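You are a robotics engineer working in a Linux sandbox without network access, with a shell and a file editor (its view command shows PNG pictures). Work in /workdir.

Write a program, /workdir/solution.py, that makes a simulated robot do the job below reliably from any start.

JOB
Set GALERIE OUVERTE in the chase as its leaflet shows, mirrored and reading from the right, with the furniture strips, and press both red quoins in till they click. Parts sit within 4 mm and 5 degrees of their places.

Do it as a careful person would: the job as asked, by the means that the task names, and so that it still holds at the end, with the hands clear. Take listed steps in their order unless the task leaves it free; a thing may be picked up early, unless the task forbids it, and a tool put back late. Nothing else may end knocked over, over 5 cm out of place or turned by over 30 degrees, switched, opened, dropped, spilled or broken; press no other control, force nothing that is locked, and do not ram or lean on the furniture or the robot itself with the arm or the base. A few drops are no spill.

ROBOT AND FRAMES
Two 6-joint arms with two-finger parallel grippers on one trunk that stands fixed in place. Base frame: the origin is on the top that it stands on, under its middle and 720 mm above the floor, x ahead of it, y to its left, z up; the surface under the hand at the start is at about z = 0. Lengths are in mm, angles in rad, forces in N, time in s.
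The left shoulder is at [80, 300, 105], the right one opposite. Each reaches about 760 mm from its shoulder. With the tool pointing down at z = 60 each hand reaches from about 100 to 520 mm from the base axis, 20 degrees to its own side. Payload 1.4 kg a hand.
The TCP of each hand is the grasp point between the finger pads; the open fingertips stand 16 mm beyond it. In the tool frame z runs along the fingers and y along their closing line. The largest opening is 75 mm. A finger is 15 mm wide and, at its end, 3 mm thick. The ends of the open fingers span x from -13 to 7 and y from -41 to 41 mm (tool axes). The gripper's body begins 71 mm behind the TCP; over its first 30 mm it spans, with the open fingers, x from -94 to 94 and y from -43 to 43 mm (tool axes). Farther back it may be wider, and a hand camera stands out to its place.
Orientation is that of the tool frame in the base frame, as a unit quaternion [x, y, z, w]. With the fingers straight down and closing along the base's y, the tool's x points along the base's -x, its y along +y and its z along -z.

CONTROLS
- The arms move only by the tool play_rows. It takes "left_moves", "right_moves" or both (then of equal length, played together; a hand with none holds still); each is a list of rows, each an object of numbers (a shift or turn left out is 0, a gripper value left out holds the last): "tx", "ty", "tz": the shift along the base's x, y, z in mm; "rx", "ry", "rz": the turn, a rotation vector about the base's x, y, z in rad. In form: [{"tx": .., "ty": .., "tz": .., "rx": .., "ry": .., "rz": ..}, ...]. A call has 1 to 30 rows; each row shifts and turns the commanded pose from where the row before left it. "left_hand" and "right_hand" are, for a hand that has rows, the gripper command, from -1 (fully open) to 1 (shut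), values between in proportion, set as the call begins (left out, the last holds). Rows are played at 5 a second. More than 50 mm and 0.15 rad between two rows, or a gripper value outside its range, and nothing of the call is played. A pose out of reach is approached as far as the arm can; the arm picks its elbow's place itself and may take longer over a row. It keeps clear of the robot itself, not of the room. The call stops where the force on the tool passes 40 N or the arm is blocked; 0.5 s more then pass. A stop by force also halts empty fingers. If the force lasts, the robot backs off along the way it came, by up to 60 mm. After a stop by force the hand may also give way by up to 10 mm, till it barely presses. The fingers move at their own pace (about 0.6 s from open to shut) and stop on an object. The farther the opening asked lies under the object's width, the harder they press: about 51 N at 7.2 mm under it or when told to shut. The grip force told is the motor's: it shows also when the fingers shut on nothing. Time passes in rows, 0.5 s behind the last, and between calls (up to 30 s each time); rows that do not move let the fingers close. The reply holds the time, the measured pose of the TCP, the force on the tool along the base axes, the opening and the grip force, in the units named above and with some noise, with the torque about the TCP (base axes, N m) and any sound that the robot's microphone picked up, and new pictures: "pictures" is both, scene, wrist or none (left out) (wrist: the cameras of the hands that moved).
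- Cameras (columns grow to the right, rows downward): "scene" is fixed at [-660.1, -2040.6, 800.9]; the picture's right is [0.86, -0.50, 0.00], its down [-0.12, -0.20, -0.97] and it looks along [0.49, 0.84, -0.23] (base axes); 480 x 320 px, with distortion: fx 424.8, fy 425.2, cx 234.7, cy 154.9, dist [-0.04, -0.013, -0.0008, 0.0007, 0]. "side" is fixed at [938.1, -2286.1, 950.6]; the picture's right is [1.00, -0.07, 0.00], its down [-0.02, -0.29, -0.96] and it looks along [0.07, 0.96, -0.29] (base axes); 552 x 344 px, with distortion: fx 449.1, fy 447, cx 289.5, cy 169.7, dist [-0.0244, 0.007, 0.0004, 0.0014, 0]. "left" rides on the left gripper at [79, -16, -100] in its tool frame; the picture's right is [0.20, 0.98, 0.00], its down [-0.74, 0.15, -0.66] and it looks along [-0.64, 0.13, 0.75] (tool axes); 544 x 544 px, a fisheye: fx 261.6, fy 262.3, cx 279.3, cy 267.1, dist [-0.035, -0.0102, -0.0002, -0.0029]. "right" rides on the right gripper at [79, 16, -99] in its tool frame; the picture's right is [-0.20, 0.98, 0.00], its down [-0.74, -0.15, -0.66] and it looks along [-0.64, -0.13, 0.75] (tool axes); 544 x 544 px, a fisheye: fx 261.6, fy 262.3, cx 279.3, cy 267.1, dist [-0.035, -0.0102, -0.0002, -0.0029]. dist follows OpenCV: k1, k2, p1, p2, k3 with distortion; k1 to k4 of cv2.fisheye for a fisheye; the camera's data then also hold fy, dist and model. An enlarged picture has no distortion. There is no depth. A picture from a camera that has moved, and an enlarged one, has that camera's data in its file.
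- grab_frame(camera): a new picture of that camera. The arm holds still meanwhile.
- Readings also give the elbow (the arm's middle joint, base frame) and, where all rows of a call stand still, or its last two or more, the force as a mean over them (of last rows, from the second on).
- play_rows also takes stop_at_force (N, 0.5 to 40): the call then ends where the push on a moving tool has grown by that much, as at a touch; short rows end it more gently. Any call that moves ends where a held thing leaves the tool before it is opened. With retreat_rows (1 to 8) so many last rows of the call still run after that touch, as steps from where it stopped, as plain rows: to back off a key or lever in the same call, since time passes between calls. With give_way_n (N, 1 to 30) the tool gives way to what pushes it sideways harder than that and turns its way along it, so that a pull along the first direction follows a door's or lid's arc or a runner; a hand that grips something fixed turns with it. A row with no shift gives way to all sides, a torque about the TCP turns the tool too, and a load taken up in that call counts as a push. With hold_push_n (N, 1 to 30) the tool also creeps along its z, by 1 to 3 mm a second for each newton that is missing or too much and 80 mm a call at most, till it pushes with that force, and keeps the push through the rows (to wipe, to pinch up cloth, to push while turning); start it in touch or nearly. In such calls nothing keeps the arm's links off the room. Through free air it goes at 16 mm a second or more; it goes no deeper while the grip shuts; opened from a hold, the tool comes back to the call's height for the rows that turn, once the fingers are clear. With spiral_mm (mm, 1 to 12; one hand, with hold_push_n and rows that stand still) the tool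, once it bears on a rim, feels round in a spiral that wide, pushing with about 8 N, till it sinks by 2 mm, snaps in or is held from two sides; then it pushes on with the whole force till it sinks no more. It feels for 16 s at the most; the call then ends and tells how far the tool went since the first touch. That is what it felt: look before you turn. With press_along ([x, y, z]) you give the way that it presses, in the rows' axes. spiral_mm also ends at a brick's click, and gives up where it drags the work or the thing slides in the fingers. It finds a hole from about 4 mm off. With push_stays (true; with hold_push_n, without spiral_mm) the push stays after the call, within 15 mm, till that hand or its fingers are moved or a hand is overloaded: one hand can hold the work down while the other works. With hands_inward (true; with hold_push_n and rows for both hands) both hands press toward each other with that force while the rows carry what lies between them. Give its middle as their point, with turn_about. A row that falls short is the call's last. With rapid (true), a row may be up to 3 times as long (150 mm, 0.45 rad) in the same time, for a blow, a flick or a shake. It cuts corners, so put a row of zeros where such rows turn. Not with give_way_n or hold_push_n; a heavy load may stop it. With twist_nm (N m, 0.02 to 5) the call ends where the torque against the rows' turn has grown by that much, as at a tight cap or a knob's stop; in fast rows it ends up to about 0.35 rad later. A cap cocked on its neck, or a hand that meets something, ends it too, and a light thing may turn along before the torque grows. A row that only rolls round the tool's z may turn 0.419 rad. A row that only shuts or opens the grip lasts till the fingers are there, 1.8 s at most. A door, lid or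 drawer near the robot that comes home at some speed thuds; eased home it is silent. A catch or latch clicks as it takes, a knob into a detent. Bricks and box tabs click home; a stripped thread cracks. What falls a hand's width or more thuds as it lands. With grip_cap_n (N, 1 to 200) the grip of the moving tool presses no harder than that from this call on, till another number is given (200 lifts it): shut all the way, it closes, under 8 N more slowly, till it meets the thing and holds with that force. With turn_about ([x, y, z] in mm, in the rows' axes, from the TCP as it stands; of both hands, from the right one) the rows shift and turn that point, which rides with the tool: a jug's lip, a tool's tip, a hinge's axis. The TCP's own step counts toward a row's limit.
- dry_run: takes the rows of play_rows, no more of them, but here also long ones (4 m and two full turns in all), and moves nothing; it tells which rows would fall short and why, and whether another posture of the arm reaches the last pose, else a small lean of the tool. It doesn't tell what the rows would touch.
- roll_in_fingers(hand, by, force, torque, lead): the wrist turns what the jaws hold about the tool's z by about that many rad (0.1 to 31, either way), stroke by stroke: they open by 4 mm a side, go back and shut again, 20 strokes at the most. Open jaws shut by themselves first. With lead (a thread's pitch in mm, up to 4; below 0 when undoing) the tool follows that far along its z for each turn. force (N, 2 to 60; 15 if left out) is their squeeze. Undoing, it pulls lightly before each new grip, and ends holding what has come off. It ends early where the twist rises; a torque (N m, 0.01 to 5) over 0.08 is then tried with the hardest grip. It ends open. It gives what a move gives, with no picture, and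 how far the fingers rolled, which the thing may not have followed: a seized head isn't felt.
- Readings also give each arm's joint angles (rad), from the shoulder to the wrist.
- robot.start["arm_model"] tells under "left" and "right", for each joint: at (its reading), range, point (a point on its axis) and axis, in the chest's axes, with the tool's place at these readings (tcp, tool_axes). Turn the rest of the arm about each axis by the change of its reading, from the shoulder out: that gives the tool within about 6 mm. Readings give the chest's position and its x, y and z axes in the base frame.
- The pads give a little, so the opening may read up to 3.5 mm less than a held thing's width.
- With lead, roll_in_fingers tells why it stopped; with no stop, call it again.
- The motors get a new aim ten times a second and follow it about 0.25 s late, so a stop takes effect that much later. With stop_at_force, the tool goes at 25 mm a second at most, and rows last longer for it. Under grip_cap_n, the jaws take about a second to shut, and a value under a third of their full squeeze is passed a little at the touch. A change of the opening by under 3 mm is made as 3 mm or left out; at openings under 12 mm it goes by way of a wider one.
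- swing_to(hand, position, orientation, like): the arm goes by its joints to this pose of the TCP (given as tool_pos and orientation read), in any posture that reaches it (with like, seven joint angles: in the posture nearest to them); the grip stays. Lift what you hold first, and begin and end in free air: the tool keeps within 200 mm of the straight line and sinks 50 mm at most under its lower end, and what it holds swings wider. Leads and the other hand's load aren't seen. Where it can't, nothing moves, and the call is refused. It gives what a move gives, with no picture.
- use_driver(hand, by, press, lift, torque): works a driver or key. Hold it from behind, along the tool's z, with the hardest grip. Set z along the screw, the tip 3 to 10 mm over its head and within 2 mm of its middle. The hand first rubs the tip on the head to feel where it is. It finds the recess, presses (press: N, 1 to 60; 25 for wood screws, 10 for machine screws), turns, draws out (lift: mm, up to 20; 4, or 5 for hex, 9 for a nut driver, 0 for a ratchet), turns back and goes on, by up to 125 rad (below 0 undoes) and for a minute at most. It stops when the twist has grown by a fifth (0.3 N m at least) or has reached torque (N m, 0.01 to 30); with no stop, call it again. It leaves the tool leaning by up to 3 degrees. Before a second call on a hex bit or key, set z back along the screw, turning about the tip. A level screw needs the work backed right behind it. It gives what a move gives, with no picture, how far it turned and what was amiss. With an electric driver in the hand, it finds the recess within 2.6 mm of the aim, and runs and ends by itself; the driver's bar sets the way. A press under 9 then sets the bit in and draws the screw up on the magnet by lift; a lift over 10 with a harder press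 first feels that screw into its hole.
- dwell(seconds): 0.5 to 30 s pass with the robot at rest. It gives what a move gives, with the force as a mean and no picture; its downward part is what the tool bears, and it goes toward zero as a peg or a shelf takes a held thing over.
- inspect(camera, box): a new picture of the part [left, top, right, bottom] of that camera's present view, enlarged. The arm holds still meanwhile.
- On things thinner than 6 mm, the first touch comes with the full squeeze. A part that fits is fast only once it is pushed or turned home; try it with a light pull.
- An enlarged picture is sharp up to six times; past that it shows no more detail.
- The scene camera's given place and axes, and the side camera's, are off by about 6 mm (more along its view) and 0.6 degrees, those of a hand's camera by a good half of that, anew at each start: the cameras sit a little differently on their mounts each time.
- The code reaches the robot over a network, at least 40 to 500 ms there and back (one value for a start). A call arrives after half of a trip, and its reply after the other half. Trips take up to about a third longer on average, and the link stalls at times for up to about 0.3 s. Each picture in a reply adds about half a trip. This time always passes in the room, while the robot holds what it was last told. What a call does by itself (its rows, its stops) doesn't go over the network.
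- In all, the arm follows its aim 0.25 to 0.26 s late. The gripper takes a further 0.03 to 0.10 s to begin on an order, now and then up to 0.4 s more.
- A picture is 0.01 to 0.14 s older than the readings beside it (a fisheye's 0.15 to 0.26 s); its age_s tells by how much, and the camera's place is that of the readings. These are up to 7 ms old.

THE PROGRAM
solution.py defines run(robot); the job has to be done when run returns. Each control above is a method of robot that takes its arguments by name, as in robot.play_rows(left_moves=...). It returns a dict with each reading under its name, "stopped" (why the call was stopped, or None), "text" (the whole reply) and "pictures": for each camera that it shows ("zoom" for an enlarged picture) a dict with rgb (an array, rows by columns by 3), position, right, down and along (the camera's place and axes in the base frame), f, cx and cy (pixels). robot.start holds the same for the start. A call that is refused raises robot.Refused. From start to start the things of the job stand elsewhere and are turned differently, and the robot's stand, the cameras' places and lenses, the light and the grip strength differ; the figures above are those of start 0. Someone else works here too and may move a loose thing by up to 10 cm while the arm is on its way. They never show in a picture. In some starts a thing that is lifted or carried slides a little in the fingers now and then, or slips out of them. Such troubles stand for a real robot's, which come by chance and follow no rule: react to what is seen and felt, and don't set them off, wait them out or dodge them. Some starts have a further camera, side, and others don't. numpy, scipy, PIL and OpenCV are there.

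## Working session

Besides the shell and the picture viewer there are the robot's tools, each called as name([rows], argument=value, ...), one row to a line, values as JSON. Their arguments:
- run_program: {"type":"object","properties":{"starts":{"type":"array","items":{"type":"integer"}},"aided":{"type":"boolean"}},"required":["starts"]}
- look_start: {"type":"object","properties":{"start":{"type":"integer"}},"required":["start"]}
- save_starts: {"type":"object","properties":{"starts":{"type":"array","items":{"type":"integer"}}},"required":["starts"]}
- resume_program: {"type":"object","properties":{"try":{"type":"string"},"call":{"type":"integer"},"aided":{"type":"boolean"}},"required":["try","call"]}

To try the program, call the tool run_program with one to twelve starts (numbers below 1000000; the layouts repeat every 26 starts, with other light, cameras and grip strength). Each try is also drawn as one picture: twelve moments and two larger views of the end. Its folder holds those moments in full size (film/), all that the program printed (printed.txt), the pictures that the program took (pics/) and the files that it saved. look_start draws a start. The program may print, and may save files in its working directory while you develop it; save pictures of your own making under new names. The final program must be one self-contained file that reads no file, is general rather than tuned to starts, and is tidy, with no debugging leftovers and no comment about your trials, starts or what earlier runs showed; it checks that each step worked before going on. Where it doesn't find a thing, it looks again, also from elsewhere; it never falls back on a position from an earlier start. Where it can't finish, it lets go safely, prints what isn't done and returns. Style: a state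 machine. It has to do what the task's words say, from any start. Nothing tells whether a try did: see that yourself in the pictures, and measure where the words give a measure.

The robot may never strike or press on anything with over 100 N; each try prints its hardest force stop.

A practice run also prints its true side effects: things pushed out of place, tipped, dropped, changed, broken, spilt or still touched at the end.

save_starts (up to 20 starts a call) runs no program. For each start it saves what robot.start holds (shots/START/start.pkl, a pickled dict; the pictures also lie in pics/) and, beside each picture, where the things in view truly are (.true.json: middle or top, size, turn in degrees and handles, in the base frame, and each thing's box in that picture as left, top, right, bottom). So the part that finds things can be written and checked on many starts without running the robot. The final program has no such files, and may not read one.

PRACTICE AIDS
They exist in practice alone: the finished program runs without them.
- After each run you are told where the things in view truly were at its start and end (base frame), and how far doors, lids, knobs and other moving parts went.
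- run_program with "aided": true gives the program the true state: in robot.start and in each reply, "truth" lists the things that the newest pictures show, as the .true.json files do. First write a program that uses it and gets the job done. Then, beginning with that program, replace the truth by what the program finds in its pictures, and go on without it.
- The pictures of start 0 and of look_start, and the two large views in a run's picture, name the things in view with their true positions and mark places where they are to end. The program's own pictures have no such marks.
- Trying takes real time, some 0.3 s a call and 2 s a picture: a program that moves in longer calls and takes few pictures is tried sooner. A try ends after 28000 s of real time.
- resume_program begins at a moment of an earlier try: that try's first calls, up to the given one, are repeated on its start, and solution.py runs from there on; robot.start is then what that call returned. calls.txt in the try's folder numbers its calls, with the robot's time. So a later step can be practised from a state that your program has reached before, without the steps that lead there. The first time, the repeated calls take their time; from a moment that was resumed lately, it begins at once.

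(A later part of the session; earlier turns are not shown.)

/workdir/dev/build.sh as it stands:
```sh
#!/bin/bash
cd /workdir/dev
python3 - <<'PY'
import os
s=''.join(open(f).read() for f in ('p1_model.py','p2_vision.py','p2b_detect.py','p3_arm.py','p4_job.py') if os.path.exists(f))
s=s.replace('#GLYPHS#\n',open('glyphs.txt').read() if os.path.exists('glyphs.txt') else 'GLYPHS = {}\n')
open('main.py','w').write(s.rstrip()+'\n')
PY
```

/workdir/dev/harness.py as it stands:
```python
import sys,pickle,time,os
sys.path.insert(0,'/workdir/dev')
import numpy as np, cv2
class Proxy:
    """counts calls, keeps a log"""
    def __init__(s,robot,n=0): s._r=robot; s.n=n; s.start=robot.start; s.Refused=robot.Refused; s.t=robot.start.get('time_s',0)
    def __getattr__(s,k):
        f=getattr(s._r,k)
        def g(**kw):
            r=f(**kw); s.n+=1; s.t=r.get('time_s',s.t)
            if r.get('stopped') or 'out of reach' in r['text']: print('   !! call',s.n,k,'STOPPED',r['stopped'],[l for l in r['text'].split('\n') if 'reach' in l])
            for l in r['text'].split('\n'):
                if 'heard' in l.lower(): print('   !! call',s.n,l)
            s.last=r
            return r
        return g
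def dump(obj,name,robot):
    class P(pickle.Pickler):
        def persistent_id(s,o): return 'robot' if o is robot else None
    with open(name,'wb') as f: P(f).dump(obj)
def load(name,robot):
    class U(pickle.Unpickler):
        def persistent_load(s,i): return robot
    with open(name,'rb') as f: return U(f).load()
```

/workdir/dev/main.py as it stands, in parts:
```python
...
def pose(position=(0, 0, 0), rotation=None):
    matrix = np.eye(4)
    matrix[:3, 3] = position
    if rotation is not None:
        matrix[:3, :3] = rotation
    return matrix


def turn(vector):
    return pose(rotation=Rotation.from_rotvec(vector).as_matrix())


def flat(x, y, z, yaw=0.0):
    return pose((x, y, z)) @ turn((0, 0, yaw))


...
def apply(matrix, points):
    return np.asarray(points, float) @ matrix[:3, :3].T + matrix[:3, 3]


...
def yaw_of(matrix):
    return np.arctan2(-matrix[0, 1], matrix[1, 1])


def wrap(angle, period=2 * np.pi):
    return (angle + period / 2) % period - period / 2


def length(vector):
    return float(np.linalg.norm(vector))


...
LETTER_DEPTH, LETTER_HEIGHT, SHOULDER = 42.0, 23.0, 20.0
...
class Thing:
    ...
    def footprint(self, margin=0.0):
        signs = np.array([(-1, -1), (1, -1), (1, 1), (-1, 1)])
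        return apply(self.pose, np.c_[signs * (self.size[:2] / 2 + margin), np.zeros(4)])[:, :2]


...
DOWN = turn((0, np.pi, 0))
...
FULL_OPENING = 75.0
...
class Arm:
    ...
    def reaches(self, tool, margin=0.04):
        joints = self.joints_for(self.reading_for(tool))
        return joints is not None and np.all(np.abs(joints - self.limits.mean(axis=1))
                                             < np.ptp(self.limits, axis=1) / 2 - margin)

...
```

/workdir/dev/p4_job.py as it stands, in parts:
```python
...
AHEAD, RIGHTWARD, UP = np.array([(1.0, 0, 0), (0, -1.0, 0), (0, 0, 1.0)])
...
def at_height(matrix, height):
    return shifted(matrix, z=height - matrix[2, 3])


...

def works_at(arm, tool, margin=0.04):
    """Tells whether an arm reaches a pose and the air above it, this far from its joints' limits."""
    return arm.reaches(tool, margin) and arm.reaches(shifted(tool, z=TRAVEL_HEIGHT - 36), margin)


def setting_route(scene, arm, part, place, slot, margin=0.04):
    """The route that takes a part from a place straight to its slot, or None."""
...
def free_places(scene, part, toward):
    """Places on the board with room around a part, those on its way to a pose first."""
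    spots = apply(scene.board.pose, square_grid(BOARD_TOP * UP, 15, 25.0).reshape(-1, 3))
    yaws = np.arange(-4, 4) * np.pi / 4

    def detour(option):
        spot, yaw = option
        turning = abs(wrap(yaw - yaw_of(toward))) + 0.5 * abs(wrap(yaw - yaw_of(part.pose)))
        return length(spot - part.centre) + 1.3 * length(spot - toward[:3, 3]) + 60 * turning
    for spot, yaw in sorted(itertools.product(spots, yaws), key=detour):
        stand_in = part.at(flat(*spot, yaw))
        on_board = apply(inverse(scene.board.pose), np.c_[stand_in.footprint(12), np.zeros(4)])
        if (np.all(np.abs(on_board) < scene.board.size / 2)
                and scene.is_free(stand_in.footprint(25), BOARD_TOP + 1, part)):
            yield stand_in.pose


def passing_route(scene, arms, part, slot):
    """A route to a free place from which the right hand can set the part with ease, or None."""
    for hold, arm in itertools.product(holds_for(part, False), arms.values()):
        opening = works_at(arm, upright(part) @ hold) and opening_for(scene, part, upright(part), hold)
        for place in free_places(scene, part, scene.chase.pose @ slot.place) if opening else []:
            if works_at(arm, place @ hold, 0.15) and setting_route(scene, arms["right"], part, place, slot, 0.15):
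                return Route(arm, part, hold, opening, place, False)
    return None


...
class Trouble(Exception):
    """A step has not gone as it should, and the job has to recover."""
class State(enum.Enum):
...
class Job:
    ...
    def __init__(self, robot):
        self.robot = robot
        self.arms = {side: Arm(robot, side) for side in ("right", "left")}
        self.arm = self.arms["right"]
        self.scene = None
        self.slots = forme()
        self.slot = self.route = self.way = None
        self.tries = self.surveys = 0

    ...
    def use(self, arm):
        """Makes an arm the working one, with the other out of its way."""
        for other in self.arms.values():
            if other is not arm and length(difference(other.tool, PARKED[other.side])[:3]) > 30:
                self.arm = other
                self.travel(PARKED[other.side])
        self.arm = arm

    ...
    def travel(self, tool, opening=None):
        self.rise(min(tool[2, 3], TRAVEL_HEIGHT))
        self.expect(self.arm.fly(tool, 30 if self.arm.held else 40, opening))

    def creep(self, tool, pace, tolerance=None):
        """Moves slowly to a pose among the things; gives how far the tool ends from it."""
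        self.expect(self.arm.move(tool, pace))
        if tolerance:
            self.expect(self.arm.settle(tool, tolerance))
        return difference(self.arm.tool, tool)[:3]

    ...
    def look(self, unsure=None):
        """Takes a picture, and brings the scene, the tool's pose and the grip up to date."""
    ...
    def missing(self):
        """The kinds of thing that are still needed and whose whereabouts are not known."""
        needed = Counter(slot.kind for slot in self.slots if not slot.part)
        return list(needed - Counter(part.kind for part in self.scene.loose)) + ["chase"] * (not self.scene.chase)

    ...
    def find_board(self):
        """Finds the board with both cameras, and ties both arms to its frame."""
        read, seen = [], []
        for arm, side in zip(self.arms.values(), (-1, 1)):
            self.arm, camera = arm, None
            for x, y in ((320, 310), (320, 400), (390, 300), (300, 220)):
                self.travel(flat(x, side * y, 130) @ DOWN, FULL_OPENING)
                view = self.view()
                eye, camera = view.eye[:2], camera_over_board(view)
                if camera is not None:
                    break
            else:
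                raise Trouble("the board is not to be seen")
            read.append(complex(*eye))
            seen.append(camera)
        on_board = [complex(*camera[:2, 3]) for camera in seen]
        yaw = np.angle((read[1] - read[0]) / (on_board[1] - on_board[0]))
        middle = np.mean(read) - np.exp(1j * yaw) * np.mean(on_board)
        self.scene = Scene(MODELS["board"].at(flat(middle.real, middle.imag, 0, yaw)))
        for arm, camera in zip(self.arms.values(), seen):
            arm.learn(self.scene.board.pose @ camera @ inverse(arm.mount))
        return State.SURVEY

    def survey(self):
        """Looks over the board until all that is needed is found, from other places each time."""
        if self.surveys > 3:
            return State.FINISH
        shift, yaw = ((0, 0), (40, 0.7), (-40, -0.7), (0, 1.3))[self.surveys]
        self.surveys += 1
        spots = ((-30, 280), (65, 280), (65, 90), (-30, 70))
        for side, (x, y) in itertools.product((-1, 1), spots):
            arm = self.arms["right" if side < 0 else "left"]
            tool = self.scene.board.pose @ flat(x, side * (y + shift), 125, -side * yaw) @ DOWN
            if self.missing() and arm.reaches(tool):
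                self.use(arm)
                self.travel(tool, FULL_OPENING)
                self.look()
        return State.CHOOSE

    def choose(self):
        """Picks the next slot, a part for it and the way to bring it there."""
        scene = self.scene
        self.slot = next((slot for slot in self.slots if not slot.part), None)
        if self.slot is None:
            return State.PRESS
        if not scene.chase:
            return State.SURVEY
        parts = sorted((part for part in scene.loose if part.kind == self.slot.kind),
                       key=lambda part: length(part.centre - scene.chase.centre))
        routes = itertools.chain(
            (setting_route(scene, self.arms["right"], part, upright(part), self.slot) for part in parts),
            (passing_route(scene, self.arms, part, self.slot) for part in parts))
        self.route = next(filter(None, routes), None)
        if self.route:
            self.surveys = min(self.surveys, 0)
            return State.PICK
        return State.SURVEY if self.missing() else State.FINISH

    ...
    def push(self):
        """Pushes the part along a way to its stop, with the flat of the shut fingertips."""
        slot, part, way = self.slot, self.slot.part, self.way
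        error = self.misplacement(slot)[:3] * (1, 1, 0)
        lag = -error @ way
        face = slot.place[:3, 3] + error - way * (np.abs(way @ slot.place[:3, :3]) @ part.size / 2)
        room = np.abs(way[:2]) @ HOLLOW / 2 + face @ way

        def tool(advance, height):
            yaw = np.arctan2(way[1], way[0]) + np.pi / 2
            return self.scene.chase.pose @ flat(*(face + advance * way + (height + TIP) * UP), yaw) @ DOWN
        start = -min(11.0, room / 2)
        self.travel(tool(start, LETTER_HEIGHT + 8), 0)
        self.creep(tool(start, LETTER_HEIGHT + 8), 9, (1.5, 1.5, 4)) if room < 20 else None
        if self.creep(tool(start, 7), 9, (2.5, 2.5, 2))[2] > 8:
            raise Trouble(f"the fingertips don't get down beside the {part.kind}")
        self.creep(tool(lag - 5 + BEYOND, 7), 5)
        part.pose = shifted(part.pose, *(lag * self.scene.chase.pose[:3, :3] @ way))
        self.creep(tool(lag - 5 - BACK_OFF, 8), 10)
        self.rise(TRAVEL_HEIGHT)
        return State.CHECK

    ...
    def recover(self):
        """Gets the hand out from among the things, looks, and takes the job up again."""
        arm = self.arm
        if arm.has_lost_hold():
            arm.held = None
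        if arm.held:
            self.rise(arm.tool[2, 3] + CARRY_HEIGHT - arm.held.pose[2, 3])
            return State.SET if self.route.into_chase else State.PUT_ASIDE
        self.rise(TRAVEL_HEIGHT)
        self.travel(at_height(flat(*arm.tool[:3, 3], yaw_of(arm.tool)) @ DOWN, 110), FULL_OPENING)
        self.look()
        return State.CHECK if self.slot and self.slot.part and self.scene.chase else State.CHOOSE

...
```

```bash
cd /workdir/dev; python3 - <<'PY'
s=open('p4_job.py').read()
s=s.replace("margin=0.04","margin=0.025").replace("0.15) and setting_route(scene, arms[\"right\"], part, place, slot, 0.15)","0.075) and setting_route(scene, arms[\"right\"], part, place, slot, 0.075)")
s=s.replace("stand_in.footprint(25)","stand_in.footprint(22)")
s=s.replace('''    def creep(self''','''    def overview(self, spot, yaw):
        """Goes high over a spot with open fingers, leaning outward to spare the wrist's range."""
        outward = np.r_[spot[:2] - self.arm.pivots[0, :2], 0]
        lean = turn(0.15 * np.cross(outward, UP) / length(outward))
        for inward, height in ((0, 115), (0, 95), (30, 90), (60, 90), (100, 90)):
            place = np.r_[spot[:2], height] - inward * outward / length(outward)
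            tool = pose(place) @ lean @ turn(yaw * UP) @ DOWN
            if self.arm.reaches(tool, 0.05):
                return self.travel(tool, FULL_OPENING)
        raise Trouble("there is no way to look from above")

    def creep(self''')
s=s.replace("self.travel(flat(x, side * y, 130) @ DOWN, FULL_OPENING)","self.overview(np.array([x, side * y]), 0.0)")
i=s.index("        spots = ((-30, 280)"); j=s.index("        return State.CHOOSE\n\n    def choose")
s=s[:i]+'''        for side, (x, y) in itertools.product((-1, 1), ((-45, 270), (60, 270), (35, 130), (-45, 90))):
            if self.missing():
                self.use(self.arms["right" if side < 0 else "left"])
                self.overview(apply(self.scene.board.pose, (x, side * (y + shift), 0)), -side * yaw)
                self.look()
'''+s[j:]
s=s.replace("        self.travel(at_height(flat(*arm.tool[:3, 3], yaw_of(arm.tool)) @ DOWN, 110), FULL_OPENING)\n","        self.overview(arm.tool[:3, 3], yaw_of(arm.tool))\n")
s=s.replace("self.surveys = min(self.surveys, 0)","self.surveys = 0")
s=s.replace("        self.creep(tool(start, LETTER_HEIGHT + 8), 9, (1.5, 1.5, 4)) if room < 20 else None\n","        if room < 20:\n            self.creep(tool(start, LETTER_HEIGHT + 2), 9, (1.2, 3, 3))\n")
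open('p4_job.py','w').write(s)
PY
./build.sh; timeout 550 python3 t_plan.py 0 9 13 18 21 24
cat > ../solution.py <<'EOF'
import sys; sys.path.insert(0,'/workdir/dev')
import wrap
def run(robot): wrap.run(robot)
EOF
```

```text
0 [288.0, -114.0, 20.0] PRESS 7.2s [l 297,56,-89] short G [l 297,56,-89] A L E R I E long  O [l 297,81,45] U [l 247,56,-89] V [l 297,56,-89] E [l 247,81,45] R T [l 297,81,45] E [l 297,56,-89] long  quoin quoin
9 [302.0, -130.0, 20.0] PRESS 5.2s [l 336,40,-89] short G [l 261,65,-45] A L E R I E long  O [l 311,65,45] U [l 261,65,-45] V [l 261,65,-45] E [l 261,65,45] R T [l 311,65,45] E [l 336,40,-89] long  quoin quoin
13 [297.0, -119.0, 20.0] PRESS 2.4s [l 300,51,89] short G [l 300,51,0] A L E R I E long  O [l 300,51,0] U [l 249,75,-45] V [l 300,51,0] E [l 275,51,0] R T [l 300,51,0] E [l 300,51,89] long  quoin quoin
18 [286.0, -113.0, 20.0] PRESS 2.3s [l 314,58,89] short G [l 289,57,0] A L E R I E long  O [l 289,57,0] U [l 238,81,-45] V [l 289,57,0] E [l 264,57,0] R T [l 289,57,0] E [l 314,58,89] long  quoin quoin
21 [282.0, -156.0, 20.0] PRESS 4.6s [l 316,14,-89] short G [l 291,39,-45] A L E R [r 241,-385,0] I E long  O [l 316,39,45] U [l 241,39,-45] V [l 291,39,-45] E [l 241,39,45] R T [l 291,39,45] E [l off 341,14,-89] long  quoin quoin
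24 [274.0, -115.0, 20.0] PRESS 6.1s [l 311,80,-135] short G [l 236,81,-45] A L E R I E long  O [l 236,81,-45] U [l 236,81,-45] V [l 236,81,-45] E [l 236,81,45] R T [l 236,81,-45] E [l 311,55,-89] long  quoin quoin
```

run_program(starts=[0])

```text
start 0: the program ran to its end; ended at 911 s after 625 calls; force stops 0; side effects: none; picture: runs/016_start0/film.png
truly, at the start (base frame, mm): iron chase middle [288.0, -114.0, 20.0], turned -90.0 degrees; letter g block middle [229.0, -344.0, 24.0], turned -93.0 degrees; letter a block middle [307.0, 251.0, 24.0], turned -90.0 degrees; letter l block middle [309.0, -344.0, 24.0], turned -87.0 degrees; letter e block middle [389.0, -344.0, 24.0], turned -91.0 degrees; letter r block middle [227.0, 251.0, 24.0], turned -88.0 degrees; letter i block middle [229.0, -404.0, 24.0], turned -92.0 degrees; letter e block middle [387.0, 316.0, 24.0], turned -89.0 degrees; long furniture strip middle [423.0, 96.0, 20.0], turned -90.0 degrees; letter o block middle [308.0, -284.0, 24.0], turned -92.0 degrees; letter u block middle [387.0, 251.0, 24.0], turned -89.0 degrees; letter v block middle [227.0, 316.0, 24.0], turned -93.0 degrees; letter e block middle [307.0, 316.0, 24.0], turned -90.0 degrees; letter r block middle [388.0, -284.0, 24.0], turned -87.0 degrees; letter t block middle [228.0, -284.0, 24.0], turned -91.0 degrees; letter e block middle [309.0, -404.0, 24.0], turned -88.0 degrees
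truly, at the end (base frame, mm): iron chase middle [290.0, -117.0, 20.0], turned -90.0 degrees; letter g block middle [338.0, -186.0, 27.0], turned -90.0 degrees; letter a block middle [338.0, -154.0, 27.0], turned -90.0 degrees; letter l block middle [338.0, -124.0, 27.0], turned -90.0 degrees; letter e block middle [338.0, -100.0, 27.0], turned -90.0 degrees; letter r block middle [278.0, -79.0, 27.0], turned -90.0 degrees; letter i block middle [337.0, -49.0, 27.0], turned -90.0 degrees; letter e block middle [278.0, -29.0, 27.0], turned -90.0 degrees; long furniture strip middle [249.0, -108.0, 23.0], turned 90.0 degrees; letter o block middle [279.0, -188.0, 27.0], turned -90.0 degrees; letter u block middle [279.0, -161.0, 27.0], turned -90.0 degrees; letter v block middle [279.0, -132.0, 27.0], turned -90.0 degrees; letter e block middle [278.0, -105.0, 27.0], turned -90.0 degrees; letter r block middle [337.0, -73.0, 27.0], turned -90.0 degrees; letter t block middle [278.0, -52.0, 27.0], turned -90.0 degrees; letter e block middle [337.0, -28.0, 27.0], turned -90.0 degrees
    travel c583(1) r err [ 0.3 -0.1  5.8 -0.1 -0.2  0.3] aim-rd [-0.3  0.1 -5.1] F [-8.9  2.1 -3.9] w 72.2
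  look c584 n 216 1.00 innov [ 0.4  0.3 -0.2  0.1  0.  -0.1] 0.1s low: []
     unsure quoin [120.23   1.  ] [ 0.1  0.6  0.  -0.  -0.  -0. ]
    creep  c588(4) r err [-0.9 -0.1 -0.5  0.   0.3 -0.1] aim-rd [-0.1  0.1 -0.1] F [ 3.1  0.1 -0.1] w 72.2
== SET c589 t856 ('quoin', 18)
    travel c591(2) r err [ 1.2 -0.6  0.4 -0.1 -0.2 -0.1] aim-rd [-1.   0.5 -0.3] F [-2.3 -3.8 -3. ] w 49.0
  look c592 n 1439 0.86 innov [-0.1  2.1 -0.5  0.1 -0.4  0.2] 1.9s low: []
     held quoin [96.    0.73] [-1.2 -0.2  0.3  0.1  1.  -0.1]
    creep  c593(1) r err [ 1.  -0.5  0.7 -0.1 -0.3  0.3] aim-rd [-1.   0.5 -0.6] F [-1.9 -0.2 -1.6] w 49.0
    creep  c594(1) r err [ 0.7 -0.6  1.3 -0.2 -0.2  0.3] aim-rd [-0.7  0.6 -1.3] F [-0.6  1.  -0.1] w 49.0
    creep  c595(1) r err [-2.6 -2.  -0.6 -0.7  0.3  0.2] aim-rd [2.6 2.  0.5] F [-2.8 -1.3 -2. ] w 49.0
    creep  c597(2) r err [-1.5 -0.2  1.9  0.1  0.5  0. ] aim-rd [ 3.4 -0.2 -4.4] F [1.4 1.4 2.9] w 49.0
== CHECK c599 t873 ('quoin', 18)
  look c600 n 1421 0.83 innov [-0.4  0.7  0.1  0.1 -0.   0. ] 0.3s low: []
     unsure quoin [91.91  0.97] [-1.8 -0.   1.9 -0.6 -0.9 -0.4]
   off slot [-1.7  0.1  2.2  0.  -0.  -0. ]
== CHOOSE c600 t873 
== PRESS c600 t873 
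    travel c602(2) r err [ 1.1  1.7  2.1  0.1 -0.2 -0. ] aim-rd [-1.  -1.4 -1.8] F [ 0.5  0.7 -0.8] w 0.0
  look c603 n 1272 0.79 innov [1.5 0.1 0.1 0.1 0.1 0.1] 2.0s low: ['long strip 41 0.48']
    creep  c604(1) r err [-0.9  0.8  2.3  0.1  0.1  0.1] aim-rd [ 0.9 -0.7 -2.3] F [-0.5  0.8  0.6] w 0.0
   !! call 610 heard: snap
    travel c613(2) r err [ 0.7 -1.1  0.4  0.1 -0.3 -0. ] aim-rd [-0.6  0.9 -0.3] F [-1.1 -1.3 -1.5] w 0.0
== PRESS c613 t894 ('quoin', 17)
    travel c614(1) r err [ 0.8 -2.1  2.7 -0.1 -0.3 -0.3] aim-rd [-0.7  1.9 -2.3] F [3.5 1.7 0.1] w 0.0
  look c615 n 1767 0.90 innov [ 2.7 -1.4  0.   0.1  0.1 -0. ] 0.3s low: ['long strip 144 0.54']
    creep  c617(2) r err [ 0.8  0.2 -0.1 -0.  -0.1 -0.2] aim-rd [-1.5  1.3 -3.8] F [ 0.3 -0.4  1.2] w 0.0
   !! call 620 heard: snap
    travel c623(2) r err [-0.2 -0.5 -2.  -0.1 -0.1 -0.2] aim-rd [0.2 0.4 1.7] F [ 0.4 -1.1 -0.1] w 0.0
== PRESS c623 t907 ('quoin', 18)
== FINISH c623 t907 
    travel c624(1) r err [-0.3  0.7 -1.  -0.2 -0.  -0.2] aim-rd [ 0.3 -0.6  0.8] F [-0.3  0.4 -1.1] w 74.9
    travel c625(1) l err [-0.7  1.3 -0.4 -0.3  0.4  0.2] aim-rd [ 0.6 -1.3  0.4] F [ 0.1 -1.  -2.2] w 74.9
RESULT all done t 911
```

View /workdir/runs/016_start0/film.png

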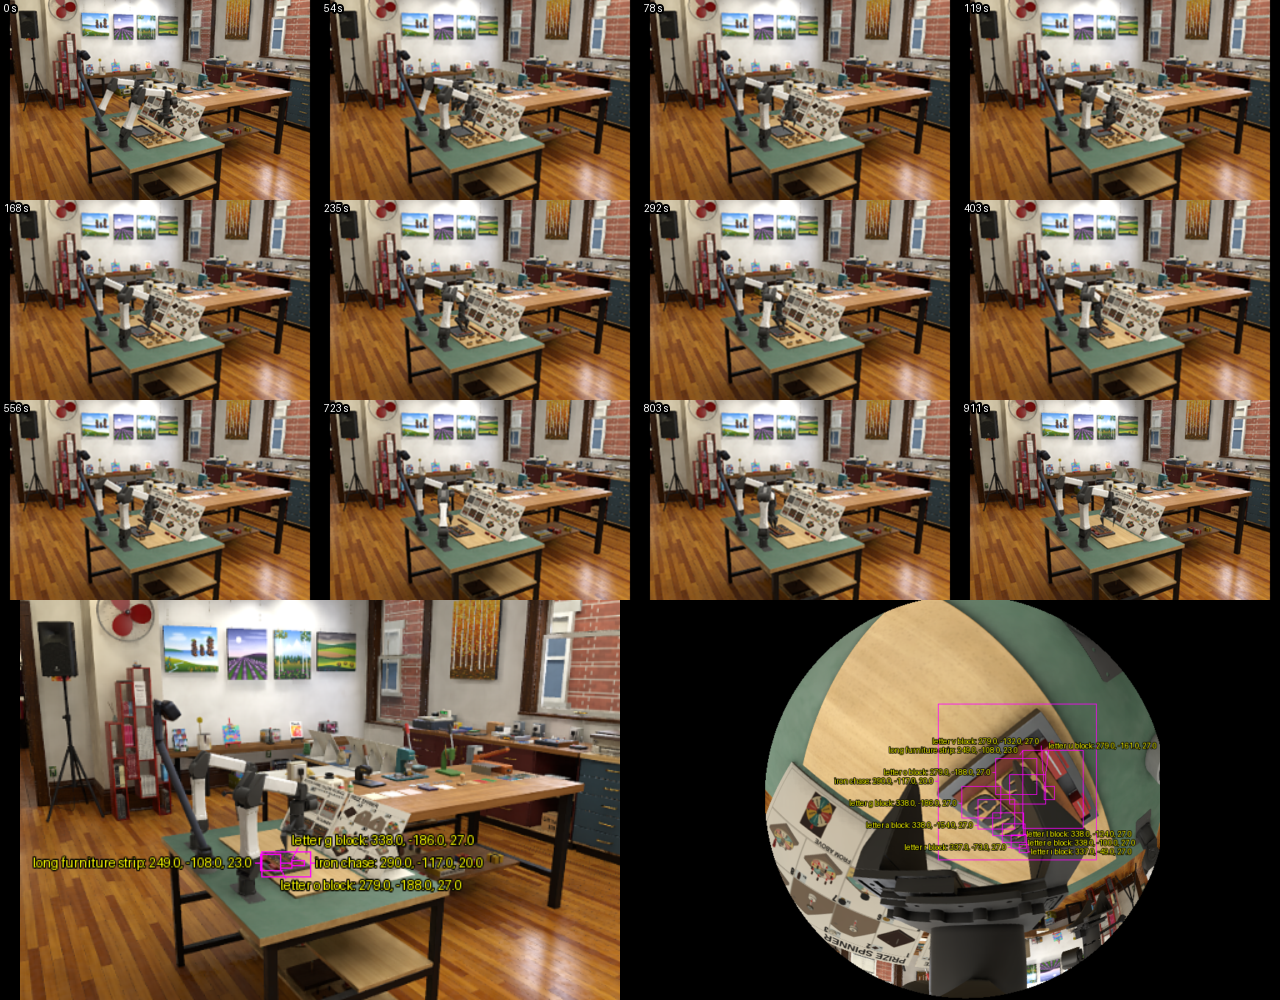

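```bash
cd /workdir; cp dev/main.py dev/main_v1.py; cd runs/016_start0; grep -E "^[A-Z_]+:|NEW|GONE|!!|off slot|route" printed.txt | cut -c1-130; grep -E "look" printed.txt | cut -c1-150 | head -50
```

```text
     NEW quoin [ 462. -378.   12.] 0
     NEW long strip [ 426. -217.   12.] 0
     NEW E [ 311. -407.   12.] 2
     NEW O [ 311. -286.   12.] -2
     NEW I [ 231. -408.   12.] -2
     NEW E [ 392. -347.   12.] -1
     NEW G [ 231. -347.   12.] -3
     NEW L [ 311. -347.   12.] 3
     NEW T [ 231. -286.   12.] -1
     NEW chase [ 291. -116.   12.] -0
     NEW R [ 391. -287.   12.] 3
     NEW long strip [426. -11.  12.] 0
     NEW E [309. 313.  12.] 0
     NEW V [230. 313.  12.] -3
     NEW A [309. 248.  12.] -0
     NEW U [389. 248.  12.] 1
     NEW R [229. 248.  12.] 2
     NEW long strip [425.  93.  12.] 0
     GONE long strip [425. -11.  12.] [200.85   0.69]
     NEW E [389. 313.  12.] 1
     NEW long strip [ 425. -139.   12.] 0
     GONE long strip [ 426. -217.   12.] [110.17   0.78]
     NEW quoin [ 462. -287.   12.] 0
     NEW short strip [474. 212.  12.] 0
   route left short strip [474. 212.] toolyaw -90 open 39.00000000000003 ('aside', array([300.,  53.]), 90) 0.2s
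   route right short strip [299.  54.] toolyaw -0 open 39.00000000000003 chase 0.0s
   off slot [-0.5 10.5 -0.   0.  -0.  -0.2]
   off slot [-0.3  0.3 -0.   0.  -0.   0.1]
   route right G [ 230. -348.] toolyaw 87 open 64.0 chase 0.0s
   off slot [-7.5  0.2 -0.   0.  -0.   0.2]
   off slot [ 0.2 -0.  -0.   0.  -0.   0. ]
   route left A [310. 248.] toolyaw -90 open 64.0 ('aside', array([275.,  52.]), 0) 0.2s
   route right A [274.  53.] toolyaw 90 open 64.0 chase 0.0s
   off slot [-7.9  1.3 -0.   0.  -0.   0.7]
   off slot [ 0.2  0.9 -0.   0.  -0.  -0. ]
   route right L [ 311. -347.] toolyaw 93 open 64.0 chase 0.0s
   off slot [-9.7  0.6  0.   0.  -0.   0.3]
   off slot [ 0.2  0.6  0.   0.  -0.   0.4]
   route right E [ 391. -347.] toolyaw 89 open 64.0 chase 0.0s
   off slot [-9.   0.8  0.   0.  -0.   0.6]
   off slot [ 0.1  0.7  0.   0.  -0.   0.8]
   route right R [ 390. -287.] toolyaw 93 open 64.0 chase 0.0s
   off slot [-8.3  0.5  0.   0.  -0.   0.2]
   off slot [ 0.2  0.5  0.   0.  -0.  -0.2]
   route right I [ 229. -407.] toolyaw 88 open 64.0 chase 0.0s
   off slot [-7.9  1.   0.   0.  -0.   0.3]
   off slot [ 0.2  0.7  0.   0.  -0.   0.1]
   route right E [ 310. -407.] toolyaw 92 open 64.0 chase 0.0s
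   off slot [-7.2  0.7  0.   0.  -0.  -0.2]
   off slot [ 0.1  0.3  0.   0.  -0.   0.1]
   route right long strip [ 425. -137.] toolyaw 90 open 39.00000000000004 chase 0.0s
   off slot [-9.4  0.8  0.   0.   0.   0.9]
   off slot [-0.3  0.8  0.   0.   0.   0.5]
   route right O [ 310. -286.] toolyaw 88 open 64.0 chase 0.0s
   off slot [-8.2  0.2 -0.   0.   0.   0.2]
   off slot [ 0.4 -0.1 -0.   0.   0.   0.1]
   route left U [390. 247.] toolyaw -89 open 64.0 ('aside', array([250.,  52.]), 0) 0.3s
   route right U [250.  52.] toolyaw 90 open 64.0 chase 0.0s
   off slot [-8.1  0.1 -0.   0.   0.  -0. ]
   off slot [ 0.2  0.  -0.   0.   0.   0.1]
   route left V [229. 312.] toolyaw 87 open 64.0 ('aside', array([250.,  52.]), -90) 0.9s
   route right V [249.  53.] toolyaw 0 open 64.0 chase 0.0s
   off slot [-6.3  1.8 -0.   0.   0.  -0.4]
   off slot [ 0.1  1.5 -0.   0.  -0.   0.1]
   route left E [310. 313.] toolyaw -90 open 64.0 ('aside', array([250.,  52.]), 0) 0.2s
   route right E [249.  52.] toolyaw 90 open 64.0 chase 0.0s
   off slot [-8.8  0.5  0.   0.  -0.   0.2]
   off slot [ 0.1  0.4  0.   0.  -0.   0.3]
   route left R [230. 247.] toolyaw -88 open 64.0 ('aside', array([250.,  52.]), 0) 0.2s
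   route right R [250.  52.] toolyaw 90 open 64.0 chase 0.0s
   off slot [-7.6  0.4  0.   0.  -0.   0.4]
   off slot [ 0.2  0.2  0.   0.  -0.  -0. ]
   route right T [ 230. -287.] toolyaw 89 open 64.0 chase 0.0s
   off slot [-8.7  1.1  0.   0.   0.   0.7]
   off slot [0.1 0.4 0.  0.  0.  0.1]
   route left E [390. 312.] toolyaw -89 open 64.0 ('aside', array([250.,  52.]), 0) 0.3s
   route right E [250.  53.] toolyaw 90 open 64.0 chase 0.0s
   off slot [-8.8  0.8  0.   0.   0.  -0. ]
   off slot [0.1 0.4 0.  0.  0.  0.1]
   route left long strip [426.  94.] toolyaw -90 open 39.00000000000004 ('aside', array([300.,  53.]), 90) 1.2s
   route right long strip [299.  54.] toolyaw 0 open 39.00000000000004 chase 0.0s
   off slot [-5.1  0.8  0.   0.  -0.  -0.7]
   off slot [-0.4  0.8  0.  -0.   0.   0.5]
   route right quoin [ 462. -286.] toolyaw 0 open 72.0 chase 0.0s
   off slot [-1.8  0.4  2.2  0.  -0.  -0.9]
   route right quoin [ 461. -378.] toolyaw 0 open 72.0 chase 0.0s
   off slot [-1.7  0.1  2.2  0.  -0.  -0. ]
   !! call 610 heard: snap
   !! call 620 heard: snap
  look c8 n 136 1.00 innov [-2.3 -0.2 -0.5 -0.1 -0.7  0.1] 14.5s low: []
  look c10 n 1008 0.85 innov [-0.  -2.  -3.1 -0.  -0.  -0.1] 4.1s low: ['long strip 292 0.52']
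  look c12 n 1223 0.87 innov [-1.1  1.8  0.4 -0.1 -0.5 -0.1] 4.2s low: ['long strip 267 0.58']
  look c14 n 1698 0.88 innov [-1.3  0.4 -1.  -0.  -0.5  0.1] 1.7s low: []
  look c17 n 469 0.84 innov [4.1 3.9 1.6 0.8 0.8 0.4] 8.9s low: []
  look c19 n 698 0.96 innov [-0.3 -2.9  0.3  0.3  0.3 -0.2] 4.0s low: []
  look c21 n 1044 0.95 innov [ 0.8  1.8 -2.4  0.7  0.3  0.1] 2.8s low: []
  look c23 n 1401 0.95 innov [ 1.8 -0.4 -0.7  0.5  0.1  0.1] 0.2s low: []
  look c26 n 1295 0.97 innov [-1.5  0.1 -1.6  0.3 -0.5  0.3] 1.4s low: []
  look c28 n 1211 0.98 innov [ 0.4 -1.9 -0.5  0.1  0.  -0. ] 0.2s low: []
  look c30 n 1344 0.94 innov [-0.1 -0.5  1.  -0.1 -0.2 -0.1] 0.2s low: []
  look c32 n 1639 0.95 innov [ 0.2 -0.6 -0.9  0.1 -0.4 -0. ] 0.2s low: []
  look c35 n 1107 0.93 innov [ 2.1  0.8  1.3 -0.2  0.1  0.1] 1.3s low: []
  look c37 n 789 0.96 innov [ 0.4 -0.9 -0.3  0.1 -0.1 -0. ] 1.3s low: []
  look c39 n 550 0.94 innov [ 0.2  3.2 -1.5 -0.2  0.1  0.3] 0.1s low: []
  look c44 n 1216 0.95 innov [ 1.9 -1.4 -1.2  0.4 -0.1  0.1] 0.2s low: []
  look c52 n 1394 0.94 innov [ 0.4  0.8 -0.7  0.4 -0.7  0. ] 0.2s low: []
  look c60 n 1523 0.96 innov [-1.3  0.8 -0.8  0.1 -0.5  0.2] 0.2s low: []
  look c66 n 1495 0.97 innov [ 0.4  0.3  0.3  0.1 -0.2 -0.1] 0.2s low: []
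  look c73 n 1667 0.97 innov [-0.2 -0.1  0.5 -0.1 -0.1  0. ] 0.2s low: []
  look c75 n 1165 0.96 innov [ 2.2  0.5 -0.9  0.3 -0.7  0.2] 0.2s low: []
  look c81 n 1178 0.91 innov [ 1.2 -0.7  0.5  0.  -0.5 -0. ] 0.2s low: []
  look c88 n 1145 0.94 innov [ 1.7 -1.4 -0.3 -0.  -0.1  0. ] 0.2s low: []
  look c95 n 1329 0.92 innov [ 1.3 -0.9 -0.   0.   0.1  0.1] 0.2s low: []
  look c98 n 739 0.94 innov [ 0.3  0.3  1.5 -0.2  0.  -0. ] 0.1s low: []
  look c104 n 527 0.95 innov [-1.4  0.4 -0.2  0.1  0.  -0.1] 0.1s low: []
  look c112 n 717 0.98 innov [ 1.4 -0.7 -0.9  0.2 -0.7  0.1] 0.1s low: []
  look c118 n 1167 0.94 innov [ 0.4  0.1  0.5  0.1 -0.2  0.2] 0.2s low: []
  look c125 n 1069 0.92 innov [ 2.3 -1.4 -0.4 -0.1 -0.2 -0.1] 0.2s low: []
  look c132 n 1244 0.94 innov [ 2.1 -1.6  0.1  0.   0.  -0.1] 0.2s low: []
  look c134 n 1079 0.94 innov [ 1.7 -0.6  0.1  0.2  0.1  0.1] 0.2s low: []
  look c140 n 1148 0.95 innov [ 2.3 -1.4  0.4  0.3 -0.3  0.2] 0.2s low: []
  look c148 n 1129 0.95 innov [ 0.5 -0.5 -0.  -0.3  0.1 -0.4] 0.2s low: []
  look c155 n 1227 0.97 innov [ 1.9 -1.8  0.   0.   0.1 -0.2] 0.2s low: []
  look c157 n 885 0.97 innov [ 1.7 -0.7 -0.2  0.1  0.1  0.1] 0.1s low: []
  look c163 n 1223 0.94 innov [ 1.6 -1.6  0.2  0.  -0.3 -0.1] 0.2s low: []
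  look c170 n 1155 0.93 innov [ 1.3 -0.5 -0.7  0.1 -0.   0.1] 0.2s low: []
  look c177 n 1324 0.96 innov [ 2.1 -1.1 -0.1 -0.   0.  -0.1] 0.2s low: []
  look c179 n 1162 0.95 innov [ 1.8 -0.7 -0.2  0.1  0.2  0.1] 0.2s low: []
  look c185 n 1091 0.94 innov [ 2.  -1.2  0.3  0.1 -0.2 -0.1] 0.2s low: []
  look c192 n 1089 0.92 innov [ 0.8 -0.6 -0.3 -0.  -0.   0.2] 0.2s low: []
  look c199 n 1290 0.96 innov [ 1.9 -1.1 -0.5  0.   0.   0. ] 0.2s low: []
  look c201 n 659 0.94 innov [ 1.7 -0.6 -0.4  0.1 -0.   0. ] 0.1s low: []
  look c207 n 1041 0.96 innov [ 1.9 -1.3  0.2  0.1 -0.1  0. ] 0.2s low: []
  look c215 n 1024 0.95 innov [ 0.9 -0.3 -0.   0.1 -0.   0.2] 0.2s low: []
  look c224 n 1221 0.97 innov [ 1.7 -1.5 -0.4  0.1 -0.  -0. ] 0.2s low: []
  look c226 n 560 0.94 innov [ 1.6 -1.   0.1 -0.1  0.1  0. ] 0.1s low: []
  look c232 n 1028 0.96 innov [ 2.  -1.4  0.2 -0.  -0.1 -0.1] 0.3s low: []
  look c242 n 983 0.96 innov [ 0.2 -0.5  0.  -0.1  0.   0.3] 0.2s low: []
  look c249 n 1186 0.98 innov [ 2.2 -0.3 -0.4  0.2 -0.1  0. ] 0.2s low: []
```

```bash
cd /workdir && ls dev runs && wc -l dev/p*.py dev/main.py && cat dev/build.sh
```

```text
dev:
__pycache__
above.png
build.sh
calib.py
calposes.pkl
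calposes2.pkl
dbg.py
exp.py
glyph.pkl
glyph_extract.py
glyph_hand.py
glyphs.txt
harness.py
kin.py
main.py
main_v1.py
mont.py
p1_model.py
p2_vision.py
p2b_detect.py
p3_arm.py
p4_job.py
t_det.py
t_plan.py
vis0.py
wrap.py
x1.py
x2.py
x3.py

runs:
002_start1
004_start0
005_start0
006_start0
007_start0
008_start0
009_start0
010_start0
011_start0
012_start0
013_start0
014_start0
015_start0
016_start0
   256 dev/p1_model.py
   229 dev/p2_vision.py
   192 dev/p2b_detect.py
   185 dev/p3_arm.py
   531 dev/p4_job.py
  1420 dev/main.py
  2813 total
#!/bin/bash
cd /workdir/dev
python3 - <<'PY'
import os
s=''.join(open(f).read() for f in ('p1_model.py','p2_vision.py','p2b_detect.py','p3_arm.py','p4_job.py') if os.path.exists(f))
s=s.replace('#GLYPHS#\n',open('glyphs.txt').read() if os.path.exists('glyphs.txt') else 'GLYPHS = {}\n')
open('main.py','w').write(s.rstrip()+'\n')
PY
```

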